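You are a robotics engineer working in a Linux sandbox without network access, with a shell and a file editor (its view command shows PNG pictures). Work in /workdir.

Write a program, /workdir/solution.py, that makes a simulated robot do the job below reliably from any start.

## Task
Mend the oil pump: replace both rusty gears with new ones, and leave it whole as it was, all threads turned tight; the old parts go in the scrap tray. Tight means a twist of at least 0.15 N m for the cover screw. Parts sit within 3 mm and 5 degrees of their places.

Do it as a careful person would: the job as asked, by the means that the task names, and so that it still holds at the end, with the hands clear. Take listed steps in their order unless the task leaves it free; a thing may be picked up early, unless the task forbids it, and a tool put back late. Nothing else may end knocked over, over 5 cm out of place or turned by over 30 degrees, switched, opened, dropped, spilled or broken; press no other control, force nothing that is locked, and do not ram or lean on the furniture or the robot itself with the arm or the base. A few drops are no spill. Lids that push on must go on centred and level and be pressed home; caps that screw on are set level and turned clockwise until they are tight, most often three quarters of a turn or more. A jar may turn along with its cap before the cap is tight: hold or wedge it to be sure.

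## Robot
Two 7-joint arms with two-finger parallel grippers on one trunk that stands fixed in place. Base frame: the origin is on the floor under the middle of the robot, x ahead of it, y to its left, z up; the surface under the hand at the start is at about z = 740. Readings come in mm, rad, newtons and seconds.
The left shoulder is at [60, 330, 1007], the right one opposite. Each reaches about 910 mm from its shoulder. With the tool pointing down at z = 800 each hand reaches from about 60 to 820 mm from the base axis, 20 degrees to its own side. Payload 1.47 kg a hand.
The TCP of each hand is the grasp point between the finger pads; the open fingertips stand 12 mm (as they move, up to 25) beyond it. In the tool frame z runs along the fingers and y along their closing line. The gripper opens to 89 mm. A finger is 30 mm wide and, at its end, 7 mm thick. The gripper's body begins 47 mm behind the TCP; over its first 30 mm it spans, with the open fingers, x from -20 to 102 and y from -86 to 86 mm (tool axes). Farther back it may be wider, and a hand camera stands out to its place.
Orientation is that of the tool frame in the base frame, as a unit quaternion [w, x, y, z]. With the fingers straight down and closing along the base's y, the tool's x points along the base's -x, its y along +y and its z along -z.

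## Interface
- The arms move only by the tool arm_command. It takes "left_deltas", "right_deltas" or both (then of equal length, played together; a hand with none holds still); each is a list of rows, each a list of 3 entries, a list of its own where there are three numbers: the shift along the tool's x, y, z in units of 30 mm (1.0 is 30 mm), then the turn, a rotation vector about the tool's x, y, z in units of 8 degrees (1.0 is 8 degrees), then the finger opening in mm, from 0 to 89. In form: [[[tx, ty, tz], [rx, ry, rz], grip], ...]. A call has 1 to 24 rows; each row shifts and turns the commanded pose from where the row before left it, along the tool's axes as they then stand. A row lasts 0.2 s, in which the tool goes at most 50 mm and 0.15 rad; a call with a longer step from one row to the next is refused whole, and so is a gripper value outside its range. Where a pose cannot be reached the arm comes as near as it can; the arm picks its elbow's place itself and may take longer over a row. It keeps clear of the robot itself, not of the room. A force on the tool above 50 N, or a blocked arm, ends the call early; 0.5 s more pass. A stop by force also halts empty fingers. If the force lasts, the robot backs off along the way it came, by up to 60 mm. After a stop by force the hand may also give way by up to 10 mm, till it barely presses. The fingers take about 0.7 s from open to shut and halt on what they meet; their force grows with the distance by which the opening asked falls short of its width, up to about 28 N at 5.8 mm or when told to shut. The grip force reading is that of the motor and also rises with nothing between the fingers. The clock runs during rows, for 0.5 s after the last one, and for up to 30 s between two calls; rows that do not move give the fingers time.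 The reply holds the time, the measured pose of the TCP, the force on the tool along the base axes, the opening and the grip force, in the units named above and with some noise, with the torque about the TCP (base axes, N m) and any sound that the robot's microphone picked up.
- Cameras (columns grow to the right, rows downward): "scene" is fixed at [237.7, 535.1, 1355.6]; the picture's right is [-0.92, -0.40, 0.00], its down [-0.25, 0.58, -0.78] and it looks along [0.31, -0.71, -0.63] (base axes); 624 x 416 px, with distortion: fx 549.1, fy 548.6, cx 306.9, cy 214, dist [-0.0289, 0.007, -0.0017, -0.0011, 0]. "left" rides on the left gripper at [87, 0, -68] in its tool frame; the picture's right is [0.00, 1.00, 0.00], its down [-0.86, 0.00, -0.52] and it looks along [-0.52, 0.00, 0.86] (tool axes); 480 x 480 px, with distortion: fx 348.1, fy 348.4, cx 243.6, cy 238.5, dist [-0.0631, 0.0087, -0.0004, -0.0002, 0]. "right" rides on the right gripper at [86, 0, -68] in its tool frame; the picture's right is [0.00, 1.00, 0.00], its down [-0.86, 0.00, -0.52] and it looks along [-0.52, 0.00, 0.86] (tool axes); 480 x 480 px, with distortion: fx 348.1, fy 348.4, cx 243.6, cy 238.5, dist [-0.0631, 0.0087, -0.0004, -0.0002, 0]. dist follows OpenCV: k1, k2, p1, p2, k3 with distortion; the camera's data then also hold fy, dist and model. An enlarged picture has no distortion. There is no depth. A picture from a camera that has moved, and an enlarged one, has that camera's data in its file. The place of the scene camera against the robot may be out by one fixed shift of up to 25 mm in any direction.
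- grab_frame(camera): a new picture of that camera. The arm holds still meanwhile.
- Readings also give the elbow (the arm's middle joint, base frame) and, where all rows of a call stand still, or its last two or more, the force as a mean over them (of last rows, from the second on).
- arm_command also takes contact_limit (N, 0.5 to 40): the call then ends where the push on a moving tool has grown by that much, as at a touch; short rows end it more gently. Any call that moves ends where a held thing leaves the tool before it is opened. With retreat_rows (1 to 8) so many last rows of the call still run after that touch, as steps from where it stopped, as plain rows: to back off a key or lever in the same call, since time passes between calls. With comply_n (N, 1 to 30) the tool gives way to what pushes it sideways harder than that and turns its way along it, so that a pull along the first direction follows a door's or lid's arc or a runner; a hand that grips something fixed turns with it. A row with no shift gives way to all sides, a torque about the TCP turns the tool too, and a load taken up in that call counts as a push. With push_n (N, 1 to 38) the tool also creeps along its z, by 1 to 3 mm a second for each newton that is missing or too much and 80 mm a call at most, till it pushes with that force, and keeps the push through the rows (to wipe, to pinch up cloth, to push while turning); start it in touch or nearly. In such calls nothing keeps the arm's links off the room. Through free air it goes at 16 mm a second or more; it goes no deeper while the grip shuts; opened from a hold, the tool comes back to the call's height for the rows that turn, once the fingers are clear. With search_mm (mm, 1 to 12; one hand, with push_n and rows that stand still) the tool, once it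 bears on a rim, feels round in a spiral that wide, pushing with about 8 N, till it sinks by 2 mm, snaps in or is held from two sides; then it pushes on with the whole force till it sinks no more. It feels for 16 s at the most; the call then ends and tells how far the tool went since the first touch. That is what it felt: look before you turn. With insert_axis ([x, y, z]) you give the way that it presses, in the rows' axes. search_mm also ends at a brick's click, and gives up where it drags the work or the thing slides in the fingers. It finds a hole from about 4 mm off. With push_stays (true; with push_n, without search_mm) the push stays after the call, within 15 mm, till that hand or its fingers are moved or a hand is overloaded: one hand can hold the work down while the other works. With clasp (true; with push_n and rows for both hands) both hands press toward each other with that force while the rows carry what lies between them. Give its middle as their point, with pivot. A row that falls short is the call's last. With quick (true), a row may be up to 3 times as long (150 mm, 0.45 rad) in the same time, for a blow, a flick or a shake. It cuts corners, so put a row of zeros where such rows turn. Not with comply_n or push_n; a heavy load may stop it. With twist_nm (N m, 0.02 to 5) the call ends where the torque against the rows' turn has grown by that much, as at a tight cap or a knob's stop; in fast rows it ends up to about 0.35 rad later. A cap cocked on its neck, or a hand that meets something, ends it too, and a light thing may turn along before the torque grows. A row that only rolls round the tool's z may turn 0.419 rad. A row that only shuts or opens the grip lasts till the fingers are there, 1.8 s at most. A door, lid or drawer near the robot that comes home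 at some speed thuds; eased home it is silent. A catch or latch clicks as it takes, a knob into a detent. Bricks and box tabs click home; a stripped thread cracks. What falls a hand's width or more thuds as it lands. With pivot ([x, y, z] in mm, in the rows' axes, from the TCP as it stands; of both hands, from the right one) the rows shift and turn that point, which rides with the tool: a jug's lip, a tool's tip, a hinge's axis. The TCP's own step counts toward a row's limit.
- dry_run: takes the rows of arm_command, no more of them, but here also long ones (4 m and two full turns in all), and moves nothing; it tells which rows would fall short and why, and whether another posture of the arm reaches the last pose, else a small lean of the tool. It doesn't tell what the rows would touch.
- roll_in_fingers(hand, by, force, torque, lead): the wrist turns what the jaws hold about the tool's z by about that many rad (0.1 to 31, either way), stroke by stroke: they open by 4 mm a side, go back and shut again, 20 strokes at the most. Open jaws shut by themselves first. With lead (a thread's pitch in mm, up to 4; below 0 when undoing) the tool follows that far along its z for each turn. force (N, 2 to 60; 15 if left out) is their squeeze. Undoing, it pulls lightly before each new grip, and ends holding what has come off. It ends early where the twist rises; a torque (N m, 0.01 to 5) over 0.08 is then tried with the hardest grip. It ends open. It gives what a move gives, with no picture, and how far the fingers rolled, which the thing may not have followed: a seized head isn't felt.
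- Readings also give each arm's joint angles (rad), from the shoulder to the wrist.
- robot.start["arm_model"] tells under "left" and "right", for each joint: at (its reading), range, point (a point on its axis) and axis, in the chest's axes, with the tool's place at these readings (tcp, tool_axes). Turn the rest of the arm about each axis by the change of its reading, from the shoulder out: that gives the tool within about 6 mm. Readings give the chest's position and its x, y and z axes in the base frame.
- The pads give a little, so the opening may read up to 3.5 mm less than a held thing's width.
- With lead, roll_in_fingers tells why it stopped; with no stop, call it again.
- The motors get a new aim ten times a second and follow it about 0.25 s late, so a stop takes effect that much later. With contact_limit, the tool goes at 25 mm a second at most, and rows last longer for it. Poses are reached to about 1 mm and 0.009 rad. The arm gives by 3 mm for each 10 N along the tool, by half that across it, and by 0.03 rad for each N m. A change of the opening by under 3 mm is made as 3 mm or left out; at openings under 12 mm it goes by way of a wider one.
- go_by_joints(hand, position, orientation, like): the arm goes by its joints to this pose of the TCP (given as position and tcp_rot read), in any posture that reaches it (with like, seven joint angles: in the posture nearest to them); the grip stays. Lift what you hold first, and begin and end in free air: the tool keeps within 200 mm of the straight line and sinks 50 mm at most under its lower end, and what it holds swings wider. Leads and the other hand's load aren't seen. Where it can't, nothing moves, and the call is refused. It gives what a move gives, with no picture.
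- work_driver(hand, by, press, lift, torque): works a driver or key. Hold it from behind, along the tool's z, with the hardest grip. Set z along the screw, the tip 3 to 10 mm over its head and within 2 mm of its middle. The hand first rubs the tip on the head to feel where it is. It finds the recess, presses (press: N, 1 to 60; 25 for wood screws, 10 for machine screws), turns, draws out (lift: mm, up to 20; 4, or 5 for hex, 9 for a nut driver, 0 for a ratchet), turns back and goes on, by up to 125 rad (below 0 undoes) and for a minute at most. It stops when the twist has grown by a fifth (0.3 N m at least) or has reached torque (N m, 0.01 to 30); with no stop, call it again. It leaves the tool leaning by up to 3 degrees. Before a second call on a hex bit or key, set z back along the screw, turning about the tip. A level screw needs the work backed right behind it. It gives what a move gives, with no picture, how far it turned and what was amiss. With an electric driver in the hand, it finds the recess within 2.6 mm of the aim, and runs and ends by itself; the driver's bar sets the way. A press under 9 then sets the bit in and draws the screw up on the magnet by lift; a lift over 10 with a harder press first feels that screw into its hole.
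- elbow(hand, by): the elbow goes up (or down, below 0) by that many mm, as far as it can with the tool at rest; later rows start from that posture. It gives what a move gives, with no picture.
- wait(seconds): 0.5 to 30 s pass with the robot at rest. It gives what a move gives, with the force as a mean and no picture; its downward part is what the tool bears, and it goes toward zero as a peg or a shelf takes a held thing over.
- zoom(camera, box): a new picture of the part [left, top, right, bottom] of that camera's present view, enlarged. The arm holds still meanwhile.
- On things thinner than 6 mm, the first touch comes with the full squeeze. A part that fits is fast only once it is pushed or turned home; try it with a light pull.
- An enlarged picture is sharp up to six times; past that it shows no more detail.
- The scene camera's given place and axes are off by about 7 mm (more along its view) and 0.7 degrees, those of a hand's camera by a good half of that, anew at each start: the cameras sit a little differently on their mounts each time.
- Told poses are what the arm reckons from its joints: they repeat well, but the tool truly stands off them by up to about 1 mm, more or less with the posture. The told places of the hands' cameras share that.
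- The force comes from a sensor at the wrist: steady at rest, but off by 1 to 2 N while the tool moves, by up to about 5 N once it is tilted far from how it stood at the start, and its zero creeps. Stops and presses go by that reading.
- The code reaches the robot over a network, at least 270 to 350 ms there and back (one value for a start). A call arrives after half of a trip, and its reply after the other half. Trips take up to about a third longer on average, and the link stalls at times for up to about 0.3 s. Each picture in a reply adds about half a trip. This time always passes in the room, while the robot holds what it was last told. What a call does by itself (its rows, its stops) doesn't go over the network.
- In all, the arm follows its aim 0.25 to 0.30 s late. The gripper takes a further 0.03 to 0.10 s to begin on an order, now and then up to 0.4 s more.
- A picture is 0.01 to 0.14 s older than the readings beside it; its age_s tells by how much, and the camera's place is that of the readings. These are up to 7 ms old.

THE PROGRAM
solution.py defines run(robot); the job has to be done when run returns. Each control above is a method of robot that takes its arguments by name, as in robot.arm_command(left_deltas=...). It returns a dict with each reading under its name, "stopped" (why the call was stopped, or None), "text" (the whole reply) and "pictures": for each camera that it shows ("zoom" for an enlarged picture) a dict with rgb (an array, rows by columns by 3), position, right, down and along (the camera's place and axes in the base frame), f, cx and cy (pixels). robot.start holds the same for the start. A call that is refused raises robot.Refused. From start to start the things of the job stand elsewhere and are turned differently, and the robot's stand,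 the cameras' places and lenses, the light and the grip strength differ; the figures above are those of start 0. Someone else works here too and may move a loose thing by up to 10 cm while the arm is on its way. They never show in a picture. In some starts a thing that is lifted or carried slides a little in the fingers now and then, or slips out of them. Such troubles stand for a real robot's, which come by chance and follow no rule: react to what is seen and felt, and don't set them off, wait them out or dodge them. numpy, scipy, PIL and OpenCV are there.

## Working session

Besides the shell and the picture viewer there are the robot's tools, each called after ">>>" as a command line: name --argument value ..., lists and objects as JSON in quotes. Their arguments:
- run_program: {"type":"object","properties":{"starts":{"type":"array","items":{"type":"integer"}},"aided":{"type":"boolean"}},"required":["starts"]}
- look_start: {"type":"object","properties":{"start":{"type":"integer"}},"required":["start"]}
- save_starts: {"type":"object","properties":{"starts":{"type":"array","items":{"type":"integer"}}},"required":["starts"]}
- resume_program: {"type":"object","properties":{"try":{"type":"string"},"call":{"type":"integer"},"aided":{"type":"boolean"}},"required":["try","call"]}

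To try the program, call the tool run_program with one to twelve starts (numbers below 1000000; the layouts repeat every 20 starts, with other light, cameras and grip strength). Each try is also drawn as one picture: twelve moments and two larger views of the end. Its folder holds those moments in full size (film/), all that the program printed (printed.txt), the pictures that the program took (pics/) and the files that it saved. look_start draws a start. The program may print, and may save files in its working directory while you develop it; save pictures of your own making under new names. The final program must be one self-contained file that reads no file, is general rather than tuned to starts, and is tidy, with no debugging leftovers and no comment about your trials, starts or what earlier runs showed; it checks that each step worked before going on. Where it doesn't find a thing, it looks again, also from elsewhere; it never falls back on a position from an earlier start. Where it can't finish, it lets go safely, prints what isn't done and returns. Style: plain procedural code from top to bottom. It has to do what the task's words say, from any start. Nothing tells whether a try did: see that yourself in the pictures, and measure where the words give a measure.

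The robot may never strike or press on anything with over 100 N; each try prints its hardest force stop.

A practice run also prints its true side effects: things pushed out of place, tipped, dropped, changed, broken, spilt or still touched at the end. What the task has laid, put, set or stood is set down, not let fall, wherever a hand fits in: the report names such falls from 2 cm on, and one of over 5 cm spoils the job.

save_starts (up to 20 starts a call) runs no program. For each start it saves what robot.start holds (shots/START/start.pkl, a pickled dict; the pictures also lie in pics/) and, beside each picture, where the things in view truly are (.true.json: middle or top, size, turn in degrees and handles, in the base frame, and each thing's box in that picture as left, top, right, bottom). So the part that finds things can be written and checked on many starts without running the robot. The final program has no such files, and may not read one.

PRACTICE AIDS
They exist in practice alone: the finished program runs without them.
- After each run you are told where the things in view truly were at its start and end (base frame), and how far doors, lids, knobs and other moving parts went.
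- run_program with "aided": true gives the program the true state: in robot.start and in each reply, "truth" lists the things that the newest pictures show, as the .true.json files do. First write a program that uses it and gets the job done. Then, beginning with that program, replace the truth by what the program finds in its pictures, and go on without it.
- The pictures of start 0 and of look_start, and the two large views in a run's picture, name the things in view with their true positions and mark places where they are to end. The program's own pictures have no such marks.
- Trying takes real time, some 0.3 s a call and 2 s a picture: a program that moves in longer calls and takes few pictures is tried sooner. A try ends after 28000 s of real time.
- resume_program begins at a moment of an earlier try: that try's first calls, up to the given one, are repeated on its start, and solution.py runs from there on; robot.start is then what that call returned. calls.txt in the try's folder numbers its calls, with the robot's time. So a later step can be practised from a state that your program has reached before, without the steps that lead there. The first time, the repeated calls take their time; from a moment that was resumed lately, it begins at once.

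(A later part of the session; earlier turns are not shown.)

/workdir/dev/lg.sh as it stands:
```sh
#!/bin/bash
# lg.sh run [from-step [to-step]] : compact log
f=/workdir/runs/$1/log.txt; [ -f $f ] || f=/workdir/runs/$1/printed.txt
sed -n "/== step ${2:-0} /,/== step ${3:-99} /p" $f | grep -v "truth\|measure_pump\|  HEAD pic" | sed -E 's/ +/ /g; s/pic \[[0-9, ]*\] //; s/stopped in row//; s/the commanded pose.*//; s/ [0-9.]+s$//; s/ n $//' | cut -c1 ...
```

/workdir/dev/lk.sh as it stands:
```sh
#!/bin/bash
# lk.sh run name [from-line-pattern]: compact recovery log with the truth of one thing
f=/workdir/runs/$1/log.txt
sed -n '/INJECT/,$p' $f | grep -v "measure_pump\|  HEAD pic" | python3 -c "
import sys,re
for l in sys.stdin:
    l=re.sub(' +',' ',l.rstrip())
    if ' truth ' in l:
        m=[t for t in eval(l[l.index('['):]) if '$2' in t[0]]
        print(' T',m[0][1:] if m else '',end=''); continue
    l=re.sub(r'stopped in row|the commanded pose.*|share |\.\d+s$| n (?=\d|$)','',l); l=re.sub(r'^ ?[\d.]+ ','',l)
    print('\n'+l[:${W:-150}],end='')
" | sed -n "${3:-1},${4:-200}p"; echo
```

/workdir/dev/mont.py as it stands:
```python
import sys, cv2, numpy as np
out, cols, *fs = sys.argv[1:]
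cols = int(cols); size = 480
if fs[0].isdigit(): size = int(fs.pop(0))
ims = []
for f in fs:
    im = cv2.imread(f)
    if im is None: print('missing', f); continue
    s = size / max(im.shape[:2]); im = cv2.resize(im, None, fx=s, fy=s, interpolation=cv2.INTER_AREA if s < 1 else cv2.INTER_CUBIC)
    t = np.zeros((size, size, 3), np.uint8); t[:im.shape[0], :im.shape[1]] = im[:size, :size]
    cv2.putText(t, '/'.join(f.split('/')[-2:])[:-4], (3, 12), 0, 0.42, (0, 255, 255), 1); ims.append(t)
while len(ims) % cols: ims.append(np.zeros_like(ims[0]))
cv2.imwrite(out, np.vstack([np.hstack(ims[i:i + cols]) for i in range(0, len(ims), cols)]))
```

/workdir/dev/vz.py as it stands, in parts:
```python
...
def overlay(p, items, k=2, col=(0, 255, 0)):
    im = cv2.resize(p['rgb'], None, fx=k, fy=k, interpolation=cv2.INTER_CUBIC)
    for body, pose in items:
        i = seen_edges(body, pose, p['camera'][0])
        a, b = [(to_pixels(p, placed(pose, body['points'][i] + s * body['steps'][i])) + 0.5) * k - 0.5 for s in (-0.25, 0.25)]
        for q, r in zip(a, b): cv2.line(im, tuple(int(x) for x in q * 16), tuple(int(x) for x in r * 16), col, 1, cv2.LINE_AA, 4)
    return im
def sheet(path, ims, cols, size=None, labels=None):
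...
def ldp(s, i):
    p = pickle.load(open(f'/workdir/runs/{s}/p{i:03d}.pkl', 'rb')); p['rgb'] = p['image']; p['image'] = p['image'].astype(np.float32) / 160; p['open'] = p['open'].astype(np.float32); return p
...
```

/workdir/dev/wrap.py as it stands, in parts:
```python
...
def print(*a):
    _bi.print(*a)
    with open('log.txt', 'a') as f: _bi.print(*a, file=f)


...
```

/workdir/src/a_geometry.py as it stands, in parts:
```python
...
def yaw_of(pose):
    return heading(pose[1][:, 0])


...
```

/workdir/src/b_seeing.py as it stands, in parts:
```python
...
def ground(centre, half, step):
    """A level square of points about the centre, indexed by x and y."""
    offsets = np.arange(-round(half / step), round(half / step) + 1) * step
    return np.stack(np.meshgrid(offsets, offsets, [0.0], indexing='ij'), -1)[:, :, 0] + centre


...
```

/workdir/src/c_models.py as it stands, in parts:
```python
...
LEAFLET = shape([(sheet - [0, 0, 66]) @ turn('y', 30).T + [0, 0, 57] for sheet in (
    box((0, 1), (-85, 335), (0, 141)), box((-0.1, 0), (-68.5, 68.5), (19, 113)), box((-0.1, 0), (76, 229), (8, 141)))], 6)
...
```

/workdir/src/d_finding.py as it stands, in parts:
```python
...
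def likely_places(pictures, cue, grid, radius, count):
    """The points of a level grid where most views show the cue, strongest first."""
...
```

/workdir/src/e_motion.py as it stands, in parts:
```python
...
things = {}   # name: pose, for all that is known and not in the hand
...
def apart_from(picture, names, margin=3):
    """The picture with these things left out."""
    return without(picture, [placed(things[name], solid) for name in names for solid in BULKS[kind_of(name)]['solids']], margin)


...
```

```bash
cd /workdir && cat dev/vz.py; cat > /tmp/t1.py <<'E'
exec(open('/workdir/dev/vz.py').read())
exec(open('/workdir/src/e_motion.py').read()); exec(open('/workdir/src/f_handling.py').read())
run='034_start91'
ps=[ldp(run,i) for i in (5,6,11,12)]
p=ldp(run,15); things.update(p['things']); 
print({k:v[0].round() for k,v in things.items()})
pics=[apart_from(q,things,4) for q in ps]
grid = ground(things['pump'][0] + [-40, -60, 22], 260, 2)
print(likely_places(pics, metal_cue, grid, 18, 6))
sheet('/workdir/v/a.png',[overlay(q,[]) for q in pics],2,560)
E
python3 /tmp/t1.py
```

```text
import pickle, sys, glob, json, time
for f in sorted(glob.glob('/workdir/src/[a-d]_*.py')): exec(open(f).read())
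def load(path, corr=None):
    d = pickle.load(open(path if path.endswith('.pkl') else path + '.pkl', 'rb'))
    if 'image' in d: return d
    rgb = d['rgb']; im = rgb.astype(np.float32)
    A = np.array([d['right'], d['down'], d['along']], float).T; u, _, vt = np.linalg.svd(A)
    op = np.ones(rgb.shape[:2], np.float32); op[:2] = op[-2:] = 0; op[:, :2] = op[:, -2:] = 0
    p = dict(rgb=rgb, image=im / 160, camera=(np.array(d['position'], float), u @ vt), focal=np.array([d['f'], d.get('fy', d['f'])]), centre=np.array([d['cx'], d['cy']]), dist=d.get('dist', [0] * 5), open=op, truth=d.get('truth'), tcp=d.get('tcp'))
    return p if corr is None else corrected(p, corr)
def tru(p, name): return [t for t in p['truth'] if t['name'] == name and 'centre' in t]
def ortho(p, centre, half, step):
    return sample(p['rgb'], to_pixels(p, ground(np.array(centre, float), half, step)))
def overlay(p, items, k=2, col=(0, 255, 0)):
    im = cv2.resize(p['rgb'], None, fx=k, fy=k, interpolation=cv2.INTER_CUBIC)
    for body, pose in items:
        i = seen_edges(body, pose, p['camera'][0])
        a, b = [(to_pixels(p, placed(pose, body['points'][i] + s * body['steps'][i])) + 0.5) * k - 0.5 for s in (-0.25, 0.25)]
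        for q, r in zip(a, b): cv2.line(im, tuple(int(x) for x in q * 16), tuple(int(x) for x in r * 16), col, 1, cv2.LINE_AA, 4)
    return im
def sheet(path, ims, cols, size=None, labels=None):
    size = size or ims[0].shape[1]
    h = int(size * ims[0].shape[0] / ims[0].shape[1])
    out = np.zeros((h * ((len(ims) - 1) // cols + 1), size * cols, 3), np.uint8)
    for i, im in enumerate(ims):
        if im.dtype != np.uint8: im = (np.clip(im, 0, 1) * 255).astype(np.uint8)
        if im.ndim == 2: im = np.dstack([im] * 3)
        t = cv2.resize(im, (size, h), interpolation=cv2.INTER_AREA if im.shape[1] > size else cv2.INTER_CUBIC).copy()
        if labels: cv2.putText(t, str(labels[i]), (3, 14), 0, 0.45, (255, 255, 0), 1)
        out[i // cols * h:(i // cols + 1) * h, i % cols * size:(i % cols + 1) * size] = t
    cv2.imwrite(path, out[..., ::-1])
def gridded(p, centre, half, step, every=5):
    im = ortho(p, centre, half, step).copy(); n = im.shape[0]; c = n // 2
    for k in range(-int(half // every), int(half // every) + 1):
        x = int(round(c + k * every / step))
        if 0 <= x < n:
            col = (255, 0, 0) if k == 0 else (0, 255, 255) if k % 2 == 0 else (0, 120, 120)
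            im[x, ::4] = col; im[::4, x] = col
    return im
def dimfit(build, q, free, sets, spacing, reaches, verbose=True):
    """sets: list of dict(arrange, spreads, n). joint fit of dims"""
    for reach in reaches:
        sol = build(q); B = shape(sol, spacing)
        # sample -> vertex weights
        V = np.vstack(sol); W = []; base = 0
        for corners in sol:
            hull = ConvexHull(corners)
            for face, others in enumerate(hull.neighbors):
                for k, other in enumerate(others):
                    if other < face or hull.equations[face, :3] @ hull.equations[other, :3] > 0.9999: continue
                    ia, ib = np.delete(hull.simplices[face], k); c = int(np.ceil(length(corners[ib] - corners[ia]) / spacing))
                    W += [(base + ia, base + ib, (i + .5) / c) for i in range(c)]
            base += len(corners)
        W = np.array(W); ia, ib, fr = W[:, 0].astype(int), W[:, 1].astype(int), W[:, 2:]
        D = []
        for k in free:
            dV = (np.vstack(build(dict(q, **{k: q[k] + 0.01}))) - V) / 0.01; D.append(dV[ia] * (1 - fr) + dV[ib] * fr)
        H = np.eye(len(free)) * 2.0; g = np.zeros(len(free)); shares = []
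        for S in sets:
            n0 = S['n']; ar = S['arrange']
            n, sh = fit(B, lambda n: ar(n + n0), S['spreads'], [reach] * 2); S['n'] = n = n + n0; shares.append(sh)
            pose, pics = ar(n); Jl, Jd, r = [], [], []
            alt = [ar(n + 0.01 * e) for e in np.eye(len(n))]
            for j, p in enumerate(pics):
                t = trace_edges(B, pose, p, reach); idx = seen_edges(B, pose, p['camera'][0])
                f = lambda p, pose, pts: ((to_pixels(p, placed(pose, pts)) - t['pixels']) * t['normals']).sum(1)
                m = f(p, pose, t['points']); w = np.sqrt(t['weights'] / (1 + (m / max(t['grain'], .35 * reach)) ** 2))
                Jl.append(np.array([(f(a[1][j], a[0], t['points']) - m) / 0.01 * w for a in alt]).T)
                Jd.append(np.array([(f(p, pose, t['points'] + 0.01 * d[idx]) - m) / 0.01 * w for d in D]).T); r.append(m * w)
            Jl, Jd, r = np.vstack(Jl), np.vstack(Jd), np.concatenate(r)
            A = np.linalg.inv(Jl.T @ Jl + np.diag(0.25 / np.array(S['spreads']) ** 2))
            H += Jd.T @ Jd - Jd.T @ Jl @ A @ Jl.T @ Jd; g += Jd.T @ r - Jd.T @ Jl @ A @ Jl.T @ r
        st = -np.linalg.solve(H, g)
        for k, d in zip(free, st): q[k] += d
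        if verbose: print(reach, 'share %.3f' % np.mean(shares), {k: round(float(q[k]), 2) for k in free})
    return q
import os
CAL = pickle.load(open('/workdir/dev/cal2.pkl', 'rb')) if os.path.exists('/workdir/dev/cal2.pkl') else {}
MNT = {}
def rundir(s): return glob.glob(f'/workdir/runs/01[45]_start{s}/')[0]
def mount(s, h):
    if (s, h) not in MNT:
        ps = [load(rundir(s) + f'cal{h}_{i}') for i in range(3)]
        A = np.vstack([np.c_[p['tcp'][1], np.eye(3)] for p in ps]); y = np.concatenate([p['camera'][0] - p['tcp'][0] for p in ps])
        x = np.linalg.lstsq(np.vstack([A, [0, 0, 0, 0, 0, 1]]), np.r_[y, 0], rcond=None)[0]
        MNT[s, h] = (x[:3], Rotation.from_matrix([p['tcp'][1].T @ p['camera'][1] for p in ps]).mean().as_matrix()), x[3:]
    return MNT[s, h]
def ld(s, name, h='right', cal=True):
    p = load(rundir(s) + name)
    try: m, b = mount(s, h)
    except Exception: return p
    p['camera'] = (p['camera'][0] - b, p['camera'][1]); R = p['camera'][1] @ m[1].T
    p['tool'] = (p['camera'][0] - R @ m[0], R)
    return corrected(p, CAL[s, h][0]) if cal and (s, h) in CAL else p
STARTS = (24, 25, 26, 27, 28, 29, 30, 31, 32, 33, 35)
np.set_printoptions(suppress=True, linewidth=200)
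def ldp(s, i):
    p = pickle.load(open(f'/workdir/runs/{s}/p{i:03d}.pkl', 'rb')); p['rgb'] = p['image']; p['image'] = p['image'].astype(np.float32) / 160; p['open'] = p['open'].astype(np.float32); return p
np.set_printoptions(suppress=True, precision=2, linewidth=200)
{'pump': array([650.,  30., 740.]), 'plate': array([650.,  30., 796.]), 'cover': array([650.,  30., 802.]), 'old gear 1': array([650.,  45., 788.]), 'old gear 2': array([650.,  15., 788.]), 'tray': array([725., 236., 740.]), 'gear block': array([ 640., -145.,  740.]), 'key block': array([ 511., -151.,  740.]), 'leaflet': array([ 911., -110.,  740.]), 'key': array([ 511., -151.,  746.]), 'new gear 1': array([757.,   0., 765.])}
[array([870.18, 172.48, 762.  ]), array([852.18, -21.52, 762.  ]), array([870.18, 106.48, 762.  ]), array([ 842.18, -115.52,  762.  ]), array([544.18, -21.52, 762.  ]), array([ 838.18, -289.52,  762.  ])]
```

View /workdir/v/a.png

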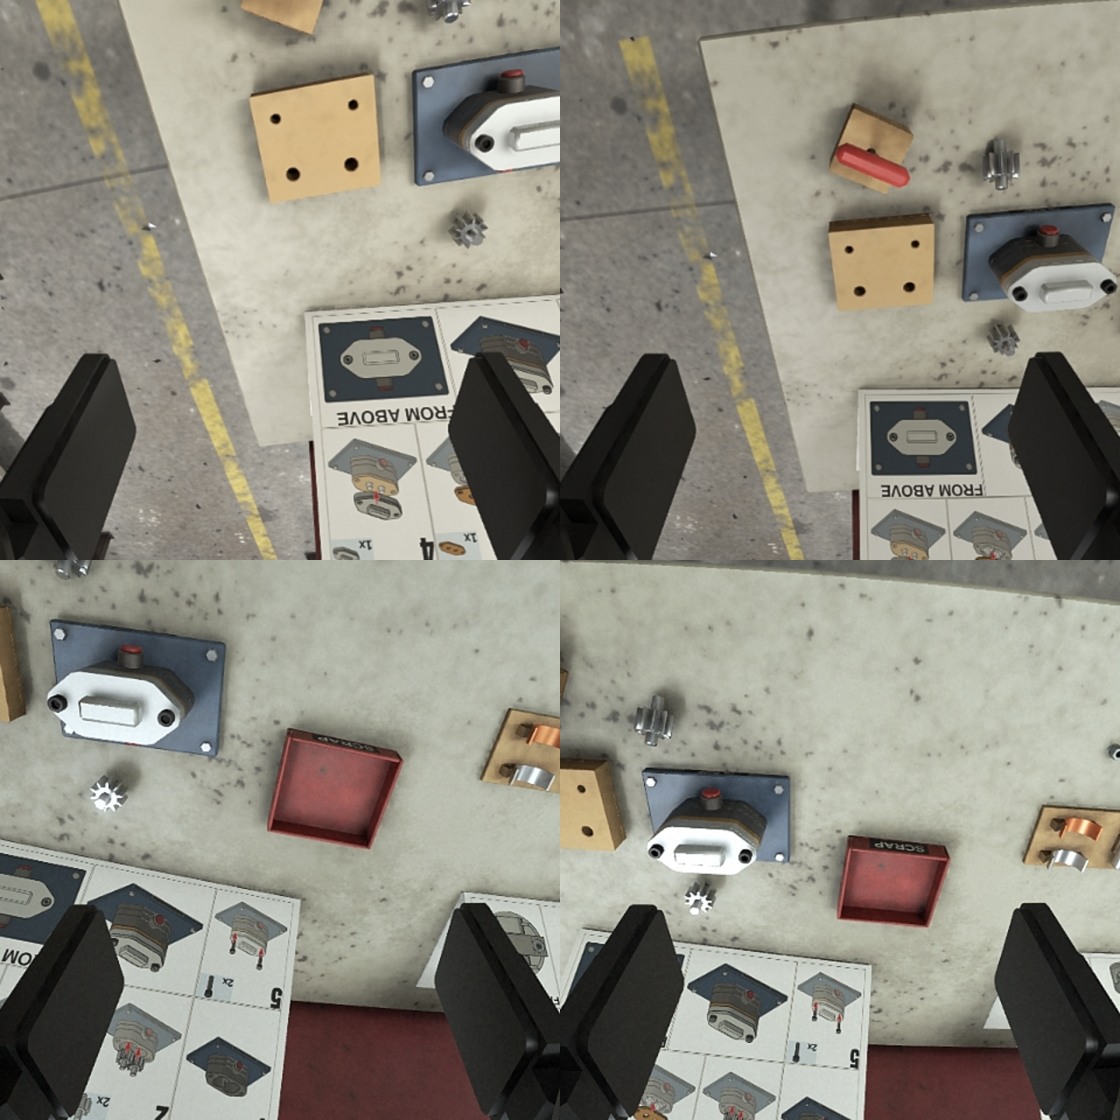

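```bash
cd /workdir && cat >> /tmp/t1.py <<'E'
print(yaw_of(things['leaflet']))
sheet('/workdir/v/a.png',[(overlay(q,[(LEAFLET,things['leaflet'])],1)*(0.5+0.5*q['open'][...,None])).astype(np.uint8) for q in pics],2,480)
E
python3 /tmp/t1.py; grep -h "discover leaflet" runs/03[0-4]*/{log,printed}.txt -A1 2>/dev/null | sed -E 's/ +/ /g' | grep -o "share.*yaw [-0-9.]*\|'leaflet', [^)]*" | paste - - | head -30
```

```text
{'pump': array([650.,  30., 740.]), 'plate': array([650.,  30., 796.]), 'cover': array([650.,  30., 802.]), 'old gear 1': array([650.,  45., 788.]), 'old gear 2': array([650.,  15., 788.]), 'tray': array([725., 236., 740.]), 'gear block': array([ 640., -145.,  740.]), 'key block': array([ 511., -151.,  740.]), 'leaflet': array([ 911., -110.,  740.]), 'key': array([ 511., -151.,  746.]), 'new gear 1': array([757.,   0., 765.])}
[array([870.18, 172.48, 762.  ]), array([852.18, -21.52, 762.  ]), array([870.18, 106.48, 762.  ]), array([ 842.18, -115.52,  762.  ]), array([544.18, -21.52, 762.  ]), array([ 838.18, -289.52,  762.  ])]
-5.98142373411088
share 0.76 [803.3, 73.2, 743.6] yaw -3.2	share 0.48 [888.4, -66.3, 736.6] yaw 10.8
share 0.73 [791.9, -105.9, 741.5] yaw -2.8	share 0.72 [785.2, -168.8, 742.2] yaw -3.9
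share 0.76 [668.1, -168.5, 742.2] yaw -12.1	share 0.69 [804.6, 73.7, 740.9] yaw -1.9
share 0.77 [856.2, -20.8, 742.8] yaw -0.2	share 0.85 [887.9, -231.9, 743.3] yaw 14.9
share 0.77 [868.6, -111.6, 742.1] yaw -3.9	share 0.69 [803.7, -59.6, 741.8] yaw 3.2
share 0.39 [836.2, 1.4, 743.8] yaw 7.2	share 0.43 [854.1, 6.9, 737.9] yaw 1.9
share 0.42 [911.3, -110.2, 735.9] yaw -6.0	share 0.68 [667.0, -168.2, 741.7] yaw -12.3
share 0.60 [887.8, -65.9, 736.1] yaw 10.3	share 0.80 [889.5, -229.7, 743.4] yaw 15.6
share 0.78 [869.0, -111.5, 742.3] yaw -3.6	share 0.44 [839.2, 0.7, 741.2] yaw 6.5
share 0.55 [905.3, -109.2, 730.8] yaw -3.9	share 0.75 [851.8, -117.8, 745.0] yaw 5.3
share 0.73 [718.6, -226.7, 742.3] yaw -7.2	share 0.76 [854.4, -17.9, 741.7] yaw 0.7
share 0.69 [744.3, -124.4, 740.2] yaw 8.4	share 0.78 [758.7, -28.0, 742.0] yaw -0.4
share 0.79 [743.5, -189.8, 741.2] yaw -3.2	share 0.68 [713.6, -252.0, 740.9] yaw 11.9
share 0.83 [854.7, -193.7, 741.9] yaw 15.0	share 0.69 [667.2, -169.5, 741.5] yaw -12.1
share 0.75 [859.9, -119.8, 739.8] yaw 3.9	
```

View /workdir/v/a.png

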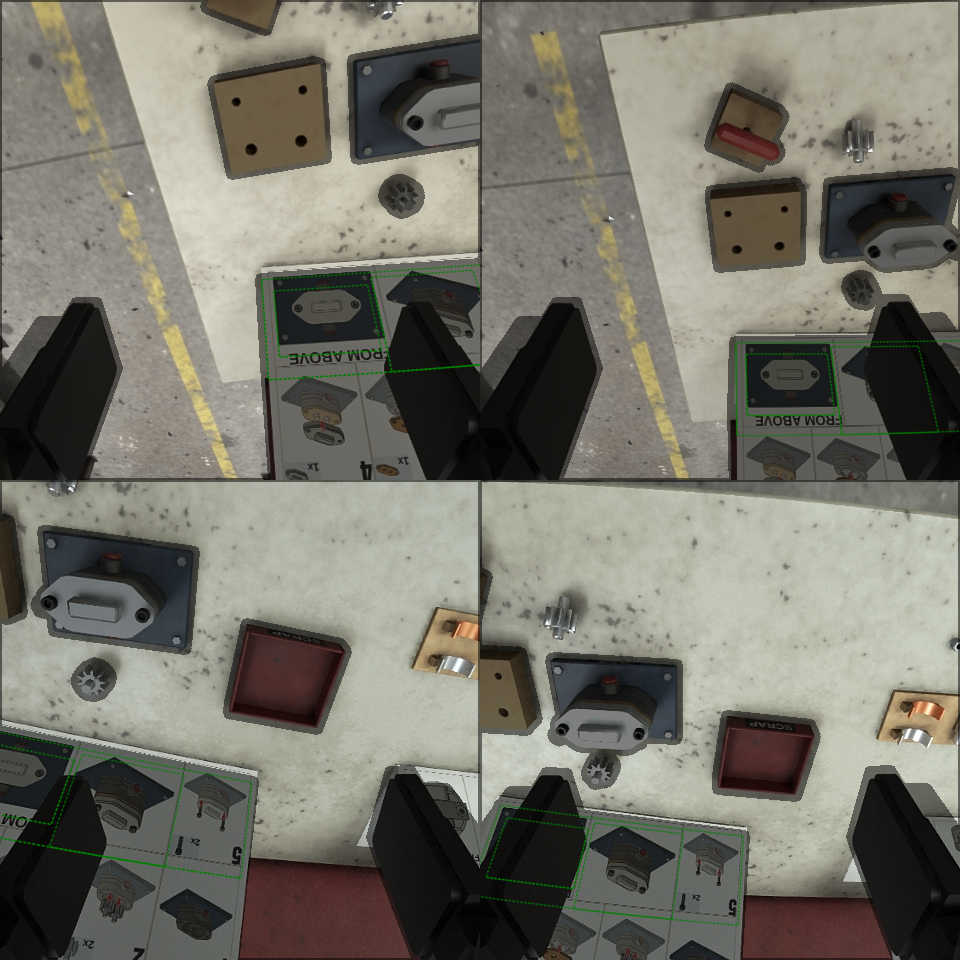

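```bash
cd /workdir && W=170 bash dev/lk.sh 034_start85 'new gear' 1 60
```

```text
#65 INJECT new gear 1 row 8 of 24 d 98
Setback: the new gear 1 has left the fingers.
#73 match_resting gear GEAR pic [18, 19] 0.25 [585.4, -194.8, 757.9] yaw 155.7 tilt 91.2 n [(1, 0.08), (45, 0.09), (91, 0.2), (125, 0.08), (180, 0.06), (91, 0.25)] 2 T ([586.0, -195.0, 757.0], -124.0, 90)
#73 match_resting gear GEAR pic [18, 19] 0.25 [614.8, -87.6, 756.5] yaw 179.4 tilt 89.4 n [(2, 0.16), (46, 0.2), (89, 0.25), (123, 0.17), (178, 0.17), (88, 0.22)] 2 T 
#73 match_resting gear GEAR pic [18, 19] 0.32 [586.1, -193.9, 757.3] yaw 56.2 tilt 90.1 n [(1, 0.09), (45, 0.09), (90, 0.32), (125, 0.09), (179, 0.12), (91, 0.25)] 2 T ([586.0, -195.0, 757.0], -124.0, 90)
#73 match_resting gear GEAR pic [18, 19] 0.22 [612.5, -24.0, 765.2] yaw 122.1 tilt 1.3 n [(1, 0.22), (42, 0.18), (90, 0.18), (126, 0.19), (179, 0.19), (92, 0.14)] 3 T 
#73 match_tumbled gear GEAR pic [18, 19] 0.34 [586.0, -194.0, 757.1] yaw 56.4 tilt 90.122 T ([586.0, -195.0, 757.0], -124.0, 90)
#73 match_tumbled gear GEAR pic [18, 19] 0.24 [615.1, -90.0, 754.4] yaw 25.9 tilt 100.818 T 
#73 match_tumbled gear GEAR pic [18, 19] 0.39 [572.8, -192.7, 793.7] yaw 144.8 tilt 77.218 T ([586.0, -195.0, 757.0], -124.0, 90)
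#73 match_tumbled gear GEAR pic [18, 19] 0.25 [598.9, -45.8, 789.4] yaw 85.3 tilt 118.820 T 
#85 match_resting gear GEAR pic [22, 23] 0.13 [525.4, -259.4, 757.7] yaw 60.7 tilt 124.6 n [(2, 0.11), (45, 0.13), (90, 0.12), (125, 0.13), (179, 0.11), (90, 0.11)] 2 T 
#85 match_tumbled gear GEAR pic [22, 23] 0.21 [514.1, -259.5, 773.4] yaw -125.9 tilt 90.318 T 
#91 match_resting gear GEAR pic [24, 25] 0.20 [405.4, 109.7, 757.1] yaw 174.0 tilt 90.1 n [(1, 0.13), (44, 0.13), (90, 0.15), (121, 0.15), (179, 0.13), (90, 0.2)] 2 T ([542.0, -20.0, 758.0], 27.0, 125)
#91 match_tumbled gear GEAR pic [24, 25] 0.24 [415.6, 110.1, 790.4] yaw 166.6 tilt 86.717 T ([542.0, -20.0, 758.0], 27.0, 125)
#97 match_resting gear GEAR pic [26, 27] 0.14 [408.8, -59.8, 765.8] yaw 106.6 tilt 1.6 n [(2, 0.14), (43, 0.12), (93, 0.13), (126, 0.12), (179, 0.13), (90, 0.12)] 1 T ([542.0, -20.0, 758.0], 27.0, 125)
#97 match_tumbled gear GEAR pic [26, 27] 0.22 [416.1, -41.8, 782.4] yaw -41.0 tilt 87.715 T ([542.0, -20.0, 758.0], 27.0, 125)
Setback: the new gear 1 is not to be seen.
#103 match_resting gear GEAR pic [28, 29] 0.19 [612.1, -80.8, 756.9] yaw 81.0 tilt 122.9 n [(1, 0.15), (46, 0.14), (89, 0.16), (123, 0.19), (178, 0.14), (90, 0.15)] 2 T 
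#103 match_resting gear GEAR pic [28, 29] 0.21 [612.1, 58.5, 756.8] yaw 127.1 tilt 90.7 n [(1, 0.09), (43, 0.12), (90, 0.17), (126, 0.19), (179, 0.07), (91, 0.21)] 1 T 
#103 match_resting gear GEAR pic [28, 29] 0.08 [654.9, 42.2, 764.6] yaw 98.0 tilt 179.8 n [(1, 0.08), (44, 0.08), (90, 0.02), (125, 0.03), (180, 0.08), (90, 0.02)] 1 T 
#103 match_resting gear GEAR pic [28, 29] 0.13 [672.8, -81.4, 758.7] yaw -79.6 tilt 124.5 n [(0, 0.07), (43, 0.1), (90, 0.11), (124, 0.13), (177, 0.08), (90, 0.12)] 1 T 
#103 match_tumbled gear GEAR pic [28, 29] 0.26 [615.8, -84.6, 784.8] yaw -170.1 tilt 91.617 T 
#103 match_tumbled gear GEAR pic [28, 29] 0.26 [617.4, 55.8, 772.7] yaw 72.1 tilt 120.117 T 
#103 match_tumbled gear GEAR pic [28, 29] 0.26 [628.0, 49.5, 807.0] yaw 83.1 tilt 64.118 T 
#103 match_tumbled gear GEAR pic [28, 29] 0.25 [641.0, -68.2, 826.8] yaw -128.0 tilt 93.418 T 
#115 match_resting gear GEAR pic [32, 33] 0.14 [408.8, -63.8, 765.5] yaw 106.2 tilt 2.4 n [(2, 0.14), (44, 0.12), (94, 0.13), (125, 0.13), (179, 0.14), (90, 0.12)] 2 T ([542.0, -20.0, 758.0], 27.0, 125)
#115 match_tumbled gear GEAR pic [32, 33] 0.22 [416.1, -46.2, 783.0] yaw -42.7 tilt 87.617 T ([542.0, -20.0, 758.0], 27.0, 125)
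#123 match_resting gear GEAR pic [34, 35] 0.14 [411.6, 284.1, 756.0] yaw 179.3 tilt 90.1 n [(4, 0.12), (45, 0.11), (90, 0.14), (123, 0.13), (179, 0.1), (90, 0.12)] 2 T 
#123 match_tumbled gear GEAR pic [34, 35] 0.21 [396.3, 274.6, 776.1] yaw 45.6 tilt 107.018 T 
#130 match_resting gear GEAR pic [36, 37] 0.15 [403.1, -110.7, 756.1] yaw -0.2 tilt 90.0 n [(2, 0.05), (45, 0.11), (90, 0.15), (124, 0.14), (179, 0.05), (88, 0.11)] 2 T ([542.0, -20.0, 758.0], 27.0, 125)
#130 match_tumbled gear GEAR pic [36, 37] 0.16 [406.1, -116.0, 773.8] yaw -111.6 tilt 80.327 T ([542.0, -20.0, 758.0], 27.0, 125)
Setback: the new gear 1 is not to be seen.
#136 match_resting gear GEAR pic [38, 39] 0.22 [593.2, 208.1, 757.0] yaw -131.8 tilt 90.4 n [(2, 0.18), (43, 0.18), (90, 0.22), (121, 0.2), (178, 0.19), (90, 0.19)] 3 T 
#136 match_resting gear GEAR pic [38, 39] 0.19 [641.8, 172.2, 757.5] yaw 49.2 tilt 90.2 n [(1, 0.16), (46, 0.18), (90, 0.19), (126, 0.18), (179, 0.17), (92, 0.17)] 3 T 
#136 match_resting gear GEAR pic [38, 39] 0.19 [641.3, 77.9, 757.4] yaw 90.2 tilt 89.0 n [(2, 0.13), (44, 0.15), (89, 0.19), (125, 0.12), (179, 0.13), (90, 0.15)] 5 T 
#136 match_resting gear GEAR pic [38, 39] 0.25 [587.3, 206.5, 761.8] yaw -99.1 tilt 44.5 n [(2, 0.15), (44, 0.25), (90, 0.12), (122, 0.21), (179, 0.14), (91, 0.16)] 4 T 
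#136 match_tumbled gear GEAR pic [38, 39] 0.25 [588.9, 206.9, 759.3] yaw -157.5 tilt 62.964 T 
#136 match_tumbled gear GEAR pic [38, 39] 0.25 [651.9, 175.9, 774.2] yaw 54.9 tilt 118.867 T 
#136 match_tumbled gear GEAR pic [38, 39] 0.22 [650.9, 68.4, 791.4] yaw -22.4 tilt 127.864 T 
#136 match_tumbled gear GEAR pic [38, 39] 0.30 [592.7, 183.6, 794.6] yaw 31.0 tilt 96.361 T 
#149 match_resting gear GEAR pic [42, 43] 0.15 [741.6, -357.0, 758.4] yaw -96.3 tilt 89.9 n [(1, 0.1), (43, 0.1), (87, 0.11), (124, 0.11), (179, 0.09), (90, 0.15)] 5 T ([586.0, -195.0, 757.0], -124.0, 90)
#149 match_tumbled gear GEAR pic [42, 43] 0.21 [744.9, -347.9, 788.1] yaw -77.8 tilt 76.379 T ([586.0, -195.0, 757.0], -124.0, 90)
#155 match_resting gear GEAR pic [44, 45] 0.24 [536.9, -236.2, 757.4] yaw 144.8 tilt 85.3 n [(2, 0.12), (44, 0.11), (85, 0.24), (126, 0.15), (178, 0.12), (95, 0.23)] 9 T 
#155 match_tumbled gear GEAR pic [44, 45] 0.27 [531.2, -235.1, 768.8] yaw 36.6 tilt 85.145 T 
#161 match_resting gear GEAR pic [46, 47] 0.13 [412.5, -260.8, 756.6] yaw -0.4 tilt 90.8 n [(1, 0.11), (44, 0.1), (91, 0.13), (124, 0.11), (178, 0.09), (90, 0.11)] 6 T 
#161 match_tumbled gear GEAR pic [46, 47] 0.18 [402.0, -283.1, 768.1] yaw 51.3 tilt 107.667 T 
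Setback: the new gear 1 is not to be seen.
#167 match_resting gear GEAR pic [48, 49] 0.18 [585.3, -194.0, 757.0] yaw 56.4 tilt 89.5 n [(0, 0.08), (45, 0.09), (89, 0.18), (125, 0.16), (179, 0.17), (89, 0.16)] 7 T ([586.0, -195.0, 757.0], -124.0, 90)
#167 match_resting gear GEAR pic [48, 49] 0.25 [688.7, -81.2, 761.5] yaw 78.7 tilt 44.2 n [(3, 0.21), (44, 0.25), (90, 0.23), (121, 0.23), (178, 0.2), (91, 0.22)] 7 T 
#167 match_resting gear GEAR pic [48, 49] 0.20 [587.1, -190.0, 758.6] yaw -118.9 tilt 89.9 n [(0, 0.08), (44, 0.18), (91, 0.09), (123, 0.19), (179, 0.13), (90, 0.2)] 7 T ([586.0, -195.0, 757.0], -124.0, 90)
#167 match_resting gear GEAR pic [48, 49] 0.23 [668.7, -85.8, 760.2] yaw -93.2 tilt 126.5 n [(1, 0.08), (42, 0.18), (89, 0.2), (126, 0.23), (179, 0.09), (89, 0.22)] 8 T 
#167 match_tumbled gear GEAR pic [48, 49] 0.32 [582.6, -181.5, 782.3] yaw -2.1 tilt 102.160 T ([586.0, -195.0, 757.0], -124.0, 90)
#167 match_tumbled gear GEAR pic [48, 49] 0.34 [691.5, -82.0, 754.2] yaw -38.7 tilt 54.039 T 
#167 match_tumbled gear GEAR pic [48, 49] 0.36 [574.2, -184.2, 796.8] yaw -71.8 tilt 107.445 T ([586.0, -195.0, 757.0], -124.0, 90)
#167 match_tumbled gear GEAR pic [48, 49] 0.25 [669.7, -65.2, 803.7] yaw 36.6 tilt 64.555 T 
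#179 match_resting gear GEAR pic [52, 53] 0.13 [555.6, -275.4, 757.0] yaw -110.9 tilt 123.1 n [(1, 0.1), (45, 0.11), (93, 0.1), (123, 0.13), (179, 0.1), (93, 0.11)] 3 T 
#179 match_tumbled gear GEAR pic [52, 53] 0.15 [555.3, -274.8, 755.3] yaw -45.0 tilt 124.424 T 
#185 match_resting gear GEAR pic [54, 55] 0.19 [389.0, -263.4, 762.1] yaw -129.6 tilt 89.4 n [(1, 0.12), (42, 0.15), (89, 0.18), (126, 0.14), (179, 0.11), (89, 0.19)] 6 T 
#185 match_tumbled gear GEAR pic [54, 55] 0.22 [400.9, -266.2, 787.6] yaw 50.7 tilt 69.154 T 
```

```bash
cd /workdir && W=190 bash dev/lk.sh 034_start80 'wear plate' 1 40; grep -n "#2[5-7][0-9] " runs/034_start80/moves.txt | sed -E 's/ +/ /g' | cut -c1-200 | head -24
```

```text
#249 INJECT plate row 3 of 9 d 101
Setback: the plate has left the fingers.
#259 match_resting plate PLATE pic [52, 53] 0.80 [385.2, -40.9, 738.9] yaw 96.0 tilt 0.01 T ([384.0, -40.0, 743.0], -84.0, 0)
#259 note_place plate [385.2, -40.9, 740.0] yaw 96.0 tilt 0.0 fitted False
#262 measure_loose plate PLATE pic [54] 0.71 [385.0, -40.6, 739.7] yaw 96.2 tilt 0.00 T ([384.0, -40.0, 743.0], -84.0, 0)
Setback: could not take the plate: the fingers met something on the way down.
#271 match_resting plate PLATE pic [55, 56] 0.83 [385.3, -40.6, 738.3] yaw 96.0 tilt 0.02 T ([384.0, -40.0, 743.0], -84.0, 0)
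#271 note_place plate [385.3, -40.6, 740.0] yaw 96.0 tilt 0.0 fitted False
#274 measure_loose plate PLATE pic [57] 0.78 [385.0, -41.1, 739.5] yaw 96.1 tilt 0.00 T ([384.0, -40.0, 743.0], -84.0, 0)
Setback: could not take the plate: the fingers met something on the way down.
#286 match_resting plate PLATE pic [58, 59] 0.84 [385.5, -40.7, 738.4] yaw 96.0 tilt 0.02 T ([384.0, -40.0, 743.0], -84.0, 0)
#286 note_place plate [385.5, -40.7, 740.0] yaw 96.0 tilt 0.0 fitted False
#292 measure_loose plate PLATE pic [60] 0.69 [384.8, -40.3, 739.4] yaw 96.0 tilt 0.00 T ([384.0, -40.0, 743.0], -84.0, 0)
Setback: could not take the plate: the fingers met something on the way down.
#304 match_resting plate PLATE pic [61, 62] 0.85 [385.3, -40.4, 739.4] yaw 96.1 tilt 0.02 T ([384.0, -40.0, 743.0], -84.0, 0)
#304 note_place plate [385.3, -40.4, 740.0] yaw 96.1 tilt 0.0 fitted False
Setback: no hand has room to take the plate.
Setback: no hand has room to take the plate.
Setback: no hand has room to take the plate.
Setback: no hand has room to take the plate.
Setback: no hand has room to take the plate.
HALT
#304 END real 1273
199: 567.9 #250 right arm_ rows 9 p [323.8, 28.0, 841.4] roll 36.5 lean 0.3 F [0.2, 0.0, 0.4] T [0.0, 0.02, 0.0] w 0.0 gf 22 j [21, 7, 32, 132, -6, 42, 148] bend 42 | | 
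200: 569.1 #251 right elbo rows 0 {'hand': 'right', 'by': 250} p [323.8, 28.0, 841.4] roll 36.5 lean 0.3 F [0.1, 0.2, 0.5] T [-0.03, 0.01, 0.01] w 0.0 gf 22 j [21, 7, 32, 132, -6, 42, 148] bend 42 | |
201: 571.1 #252 right arm_ rows 5 p [323.6, 26.5, 971.8] roll 35.0 lean 0.4 F [0.0, 0.1, 0.2] T [-0.03, -0.02, 0.02] w 79.5 gf 0 j [21, -6, 32, 122, 3, 63, 142] bend 63 | | 
202: 572.2 #253 right elbo rows 0 {'hand': 'right', 'by': 250} p [323.8, 26.9, 972.0] roll 35.0 lean 0.3 F [0.0, 0.1, 0.3] T [-0.02, -0.01, 0.01] w 79.5 gf 0 j [21, -6, 32, 122, 3, 63, 142] bend 63 | 
203: 573.5 #254 right wait rows 0 {'seconds': 0.5} p [323.8, 26.8, 972.0] roll 35.0 lean 0.3 F [-0.1, 0.2, 0.3] T [-0.03, -0.02, 0.01] w 79.5 gf 0 j [21, -6, 32, 122, 3, 63, 142] bend 63 | | 
204: 575.2 #256 right elbo rows 0 {'hand': 'right', 'by': 250} p [323.8, 26.8, 972.0] roll 35.0 lean 0.3 F [-0.1, 0.2, 0.2] T [-0.03, -0.02, 0.01] w 79.5 gf 0 j [21, -6, 32, 122, 3, 63, 142] bend 63 |
205: 578.1 #257 right arm_ rows 10 p [323.9, 26.5, 971.7] roll 110.1 lean 0.5 F [0.2, -0.1, 0.1] T [0.01, 0.02, 0.01] w 79.5 gf 0 j [24, -6, 28, 122, 3, 64, 67] bend 63 | | 
206: 579.5 #258 right wait rows 0 {'seconds': 0.5} p [323.8, 26.5, 971.7] roll 109.8 lean 0.4 F [0.1, 0.0, 0.1] T [0.0, 0.01, 0.01] w 79.5 gf 0 j [24, -6, 28, 122, 3, 64, 67] bend 63 | | 
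207: 585.0 #260 right arm_ rows 16 p [385.9, -40.6, 794.0] roll 234.6 lean 0.1 F [0.0, 0.3, 0.1] T [-0.04, -0.01, 0.0] w 69.9 gf 0 j [20, 12, 21, 136, -8, 33, -49] bend 33 | | 
208: 586.4 #261 right wait rows 0 {'seconds': 0.5} p [385.6, -40.9, 793.8] roll 234.5 lean 0.1 F [-0.2, 0.3, 0.4] T [-0.04, -0.04, 0.01] w 69.6 gf 0 j [20, 12, 21, 136, -8, 33, -49] bend 33 | | 
209: 588.2 #263 right arm_ rows 7 {'contact_limit': 4} p [385.3, -40.8, 792.8] roll 234.5 lean 0.2 F [0.0, 0.0, 1.2] T [-0.03, 0.03, 0.02] w 69.9 gf 1 j [20, 12, 22, 136, -8, 33, -49] bend 33 | stoppe
210: 589.3 #264 right arm_ rows 1 p [385.8, -41.5, 792.7] roll 234.6 lean 0.1 F [0.0, 0.2, 0.4] T [-0.03, 0.01, 0.01] w 69.9 gf 0 j [20, 12, 21, 136, -8, 33, -49] bend 33 | | 
211: 590.4 #265 right arm_ rows 1 p [385.3, -41.0, 822.9] roll 234.5 lean 0.3 F [0.3, 0.2, 0.1] T [-0.04, 0.02, 0.0] w 69.6 gf 0 j [19, 7, 23, 135, -5, 38, -51] bend 37 | | 
212: 593.8 #266 right arm_ rows 12 p [386.4, -40.1, 971.5] roll 325.5 lean 0.6 F [0.2, -0.2, -0.2] T [0.04, 0.01, 0.01] w 79.5 gf 0 j [19, -6, 22, 123, 3, 64, -147] bend 64 | | 
213: 595.1 #267 right wait rows 0 {'seconds': 0.5} p [386.3, -40.0, 971.2] roll 325.2 lean 0.6 F [0.0, -0.2, -0.1] T [0.03, 0.0, 0.01] w 79.5 gf 0 j [19, -6, 22, 123, 3, 64, -147] bend 64 | | 
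214: 598.5 #269 right arm_ rows 10 p [384.5, -40.5, 972.5] roll 249.9 lean 0.1 F [0.2, 0.2, 0.2] T [-0.04, 0.03, 0.01] w 79.5 gf 0 j [15, -8, 26, 123, 4, 63, -73] bend 63 | | 
215: 599.9 #270 right wait rows 0 {'seconds': 0.5} p [384.5, -40.1, 972.8] roll 250.0 lean 0.3 F [0.0, 0.2, 0.3] T [-0.03, 0.0, 0.01] w 80.1 gf 0 j [15, -8, 26, 123, 3, 63, -73] bend 63 | | 
216: 603.2 #272 right arm_ rows 6 p [383.1, -15.7, 794.3] roll 231.7 lean 0.2 F [-0.2, 0.2, 3.9] T [-0.03, 0.13, 0.0] w 63.9 gf 1 j [18, 15, 26, 133, -11, 35, -44] bend 34 | | 
217: 604.6 #273 right wait rows 0 {'seconds': 0.5} p [383.1, -15.8, 794.3] roll 231.8 lean 0.1 F [-0.1, 0.1, 3.8] T [-0.03, 0.12, 0.0] w 63.9 gf 1 j [18, 15, 26, 133, -11, 35, -44] bend 34 | | 
218: 606.3 #275 right arm_ rows 1 p [382.3, -16.9, 794.1] roll 232.0 lean 0.2 F [-0.4, 0.1, 5.4] T [-0.04, 0.2, -0.02] w 64.5 gf 2 j [18, 14, 26, 133, -11, 35, -44] bend 34 | | 
219: 607.6 #276 right wait rows 0 {'seconds': 0.5} p [382.5, -17.4, 794.0] roll 232.1 lean 0.1 F [-0.3, 0.1, 5.3] T [-0.06, 0.2, 0.0] w 64.5 gf 2 j [18, 14, 26, 133, -11, 35, -44] bend 34 | | 
220: 609.4 #277 right arm_ rows 7 {'contact_limit': 4} p [382.1, -17.9, 779.7] roll 232.0 lean 0.3 F [0.7, 0.0, 0.8] T [-0.01, -0.01, 0.02] w 64.5 gf 0 j [19, 17, 25, 133, -13, 33, -43] bend 32 | stop
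221: 610.5 #278 right arm_ rows 1 p [382.2, -17.7, 780.2] roll 232.0 lean 0.3 F [1.1, 0.1, 1.9] T [0.0, 0.07, 0.01] w 63.6 gf 0 j [19, 17, 25, 133, -12, 33, -43] bend 32 | | 
222: 611.5 #279 right arm_ rows 1 p [381.6, -18.8, 809.8] roll 232.0 lean 0.1 F [0.1, 0.0, 0.0] T [0.01, 0.0, 0.0] w 63.6 gf 0 j [17, 12, 27, 133, -9, 37, -46] bend 36 | | 
```

```bash
cd /workdir && W=170 bash dev/lk.sh 034_start89 'pump cover' 1 14; W=200 bash dev/lg.sh 034_start89 9 10 | head -50
```

```text
#241 INJECT cover row 4 of 11 d 78
#242 SOUND heard: thud
Setback: the cover has left the fingers.
#248 match_resting cover COVER pic [44, 45] 0.24 [708.4, 169.1, 737.2] yaw 162.3 tilt 0.00 T ([703.0, 162.0, 757.0], -18.0, 142)
#248 match_tumbled cover COVER pic [44, 45] 0.56 [702.9, 161.4, 756.0] yaw 162.4 tilt 37.1204 T ([703.0, 162.0, 757.0], -18.0, 142)
#248 note_place cover [702.9, 161.4, 756.0] yaw 162.4 tilt 37.1 fitted False
#264 match_resting cover COVER pic [48, 49] 0.19 [706.8, 171.6, 737.9] yaw 158.1 tilt 0.01 T ([703.0, 162.0, 757.0], -18.0, 142)
#264 match_tumbled cover COVER pic [48, 49] 0.51 [702.9, 161.6, 755.0] yaw 162.4 tilt 36.8171 T ([703.0, 162.0, 757.0], -18.0, 142)
#264 note_place cover [702.9, 161.6, 755.0] yaw 162.4 tilt 36.8 fitted False
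#264 drag_clear cover
#280 match_resting cover COVER pic [52, 53] 0.18 [706.4, 171.5, 738.3] yaw 157.9 tilt 0.00 T ([703.0, 162.0, 757.0], -18.0, 142)
#280 match_tumbled cover COVER pic [52, 53] 0.51 [702.4, 161.2, 756.1] yaw 161.9 tilt 37.2115 T ([703.0, 162.0, 757.0], -18.0, 142)
#280 note_place cover [702.4, 161.2, 756.1] yaw 161.9 tilt 37.2 fitted False

 201.6 #95 == step 9 undo_screw (-1,) real 311
 207.7 #100 measure_hold KEY share 0.74 [601.3, 73.0, 850.3] yaw -130.3 tilt 1.1 n [0.15, -0.3, 3.31, -0.05, 0.64, -0.02]
 207.7 #100 sight_screw rise 0.1 roll 87 hold [-0.4 -0.3 72.9]
 214.7 #102 press_home key calls 2 off [ 0.5 -0.7 0.5] tip [ 0.6 -0.6 0.5] lean 0.0 F [0.4 0.2 1. ]
 223.0 #104 next_bite True [599.6 74.4 894.8] F [0.6 1.1 4.6] T 0.01
 231.3 #106 next_bite True [599.3 74. 895.7] F [1. 1.2 4. ] T 0.00
 239.6 #108 next_bite True [599.8 74.1 896.4] F [-0.2 1.4 5.1] T 0.02
 248.0 #110 next_bite False [599.8 74.2 899.8] F [-1. 2.2 8.8] T 0.02
 253.1 #115 measure_hold KEY share 0.75 [600.9, 75.0, 853.0] yaw -130.1 tilt 0.8 n [0.03, -0.0, 2.46, -0.04, 0.12, -0.12]
 253.1 #115 sight_screw rise 3.2 roll 85 hold [-0.3 -0.2 75.4]
 259.8 #117 press_home key calls 2 off [ 0.7 -0.2 0.5] tip [ 0.5 -0.5 0.5] lean 0.0 F [-0.3 0. 0.2]
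 268.1 #119 next_bite True [600.1 74.2 900.7] F [ 0.9 -1. 2.6] T -0.01
 276.5 #121 next_bite False [600.2 74.3 903.9] F [-0.5 0.7 4.8] T 0.00
 281.6 #126 measure_hold KEY share 0.75 [600.2, 74.5, 853.6] yaw -130.2 tilt 1.3 n [-0.01, 0.02, 2.37, -0.03, 0.48, 0.02]
 281.6 #126 sight_screw rise 4.9 roll 87 hold [ 0.2 -0.2 77.8]
 338.5 #155 press_home key calls 29 off [ 0.1 -1.3 40.7] tip [-0.3 -1.9 40.7] lean 0.0 F [-0.2 0.3 -0.8]
Setback: the key does not go in.
 341.2 #159 measure_hold KEY share 0.76 [598.9, 74.9, 850.0] yaw -130.1 tilt 2.2 n [0.08, -0.01, 5.97, -0.14, 0.95, 0.07]
 341.2 #159 sight_screw rise 5.0 roll 92 hold [ 1.3 -0. 83.7]
 348.0 #161 press_home key calls 2 off [ 0.3 -0. 0.5] tip [ 0.2 -0.5 0.5] lean 0.0 F [ 0. -0.7 0.5]
 356.2 #163 next_bite True [600.7 76. 910.8] F [ 0.2 -1.4 3.4] T 0.02
 364.4 #165 next_bite True [600.7 76.3 911.6] F [-1.2 -0.1 4.9] T 0.00
 371.9 #167 next_bite True [600.6 76.1 912.3] F [-0.6 -0.9 4.6] T 0.01
 383.9 #173 measure_hold KEY share 0.72 [417.9, -150.6, 794.7] yaw 62.4 tilt 0.5 n [0.0, -0.02, -0.0, 0.18, -0.12, -0.03]
 383.9 #173 measure_loose key block KEY_BLOCK share 0.80 [416.9, -149.3, 739.4] yaw -117.8 tilt 0.0 n
 391.2 #175 press_home key calls 2 off [0.8 0.2 0.2] tip [1. 0.1 0.2] lean 2.2 F [-0.1 0.3 0.1]
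 396.1 #179 measure_loose key KEY share 0.71 [417.9, -149.5, 745.7] yaw 62.4 tilt 0.0 n
 406.2 #184 take key by left opening 40 w 15.6 lean 0 hold [ 0.4 -0. 69.8]
 415.0 #189 measure_hold KEY share 0.75 [600.6, 73.7, 855.3] yaw -130.0 tilt 0.9 n [0.31, -0.26, -0.09, 0.8, 0.07, 0.02]
 415.0 #189 sight_screw rise 7.9 roll 93 hold [ 0.8 -1. 69.7]
 415.0 #189 == step 10 undo_screw (1,) real 748
```

```bash
cd /workdir && ls runs/034_start89/f0[3-4]*.jpg | head -30; ls runs/034_start85/f01[89]*.jpg; ls runs/034_start80/f05*.jpg
```

```text
runs/034_start89/f030_KEY_76.jpg
runs/034_start89/f030_PUMP_COVERED_75.jpg
runs/034_start89/f031_HEAD_86.jpg
runs/034_start89/f031_KEY_76.jpg
runs/034_start89/f032_KEY_72.jpg
runs/034_start89/f032_KEY_BLOCK_80.jpg
runs/034_start89/f033_KEY_70.jpg
runs/034_start89/f034_KEY_75.jpg
runs/034_start89/f034_PUMP_COVERED_74.jpg
runs/034_start89/f035_HEAD_84.jpg
runs/034_start89/f035_KEY_75.jpg
runs/034_start89/f036_KEY_65.jpg
runs/034_start89/f036_PUMP_COVERED_66.jpg
runs/034_start89/f037_HEAD_87.jpg
runs/034_start89/f037_KEY_65.jpg
runs/034_start89/f038_KEY_63.jpg
runs/034_start89/f038_PUMP_COVERED_67.jpg
runs/034_start89/f039_HEAD_85.jpg
runs/034_start89/f039_KEY_63.jpg
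runs/034_start89/f040_KEY_64.jpg
runs/034_start89/f040_PUMP_COVERED_66.jpg
runs/034_start89/f041_HEAD_83.jpg
runs/034_start89/f041_KEY_64.jpg
runs/034_start89/f042_KEY_76.jpg
runs/034_start89/f042_KEY_BLOCK_78.jpg
runs/034_start89/f043_PUMP_COVERED_67.jpg
runs/034_start89/f044_COVER_23.jpg
runs/034_start89/f044_COVER_55.jpg
runs/034_start89/f045_COVER_23.jpg
runs/034_start89/f045_COVER_55.jpg
runs/034_start85/f018_GEAR_21.jpg
runs/034_start85/f018_GEAR_24.jpg
runs/034_start85/f018_GEAR_25.jpg
runs/034_start85/f018_GEAR_32.jpg
runs/034_start85/f018_GEAR_34.jpg
runs/034_start85/f018_GEAR_39.jpg
runs/034_start85/f019_GEAR_21.jpg
runs/034_start85/f019_GEAR_24.jpg
runs/034_start85/f019_GEAR_25.jpg
runs/034_start85/f019_GEAR_32.jpg
runs/034_start85/f019_GEAR_34.jpg
runs/034_start85/f019_GEAR_39.jpg
runs/034_start80/f050_COVER_66.jpg
runs/034_start80/f051_PUMP_PLATED_71.jpg
runs/034_start80/f052_PLATE_80.jpg
runs/034_start80/f053_PLATE_80.jpg
runs/034_start80/f054_PLATE_70.jpg
runs/034_start80/f055_PLATE_83.jpg
runs/034_start80/f056_PLATE_83.jpg
runs/034_start80/f057_PLATE_78.jpg
runs/034_start80/f058_PLATE_84.jpg
runs/034_start80/f059_PLATE_84.jpg
```

```bash
cd /workdir && python3 dev/mont.py v/a.png 3 420 runs/034_start89/f044_COVER_55.jpg runs/034_start89/f045_COVER_55.jpg runs/034_start85/f018_GEAR_32.jpg runs/034_start85/f019_GEAR_32.jpg runs/034_start80/f052_PLATE_80.jpg runs/034_start80/f053_PLATE_80.jpg
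```

```text
(no output)
```

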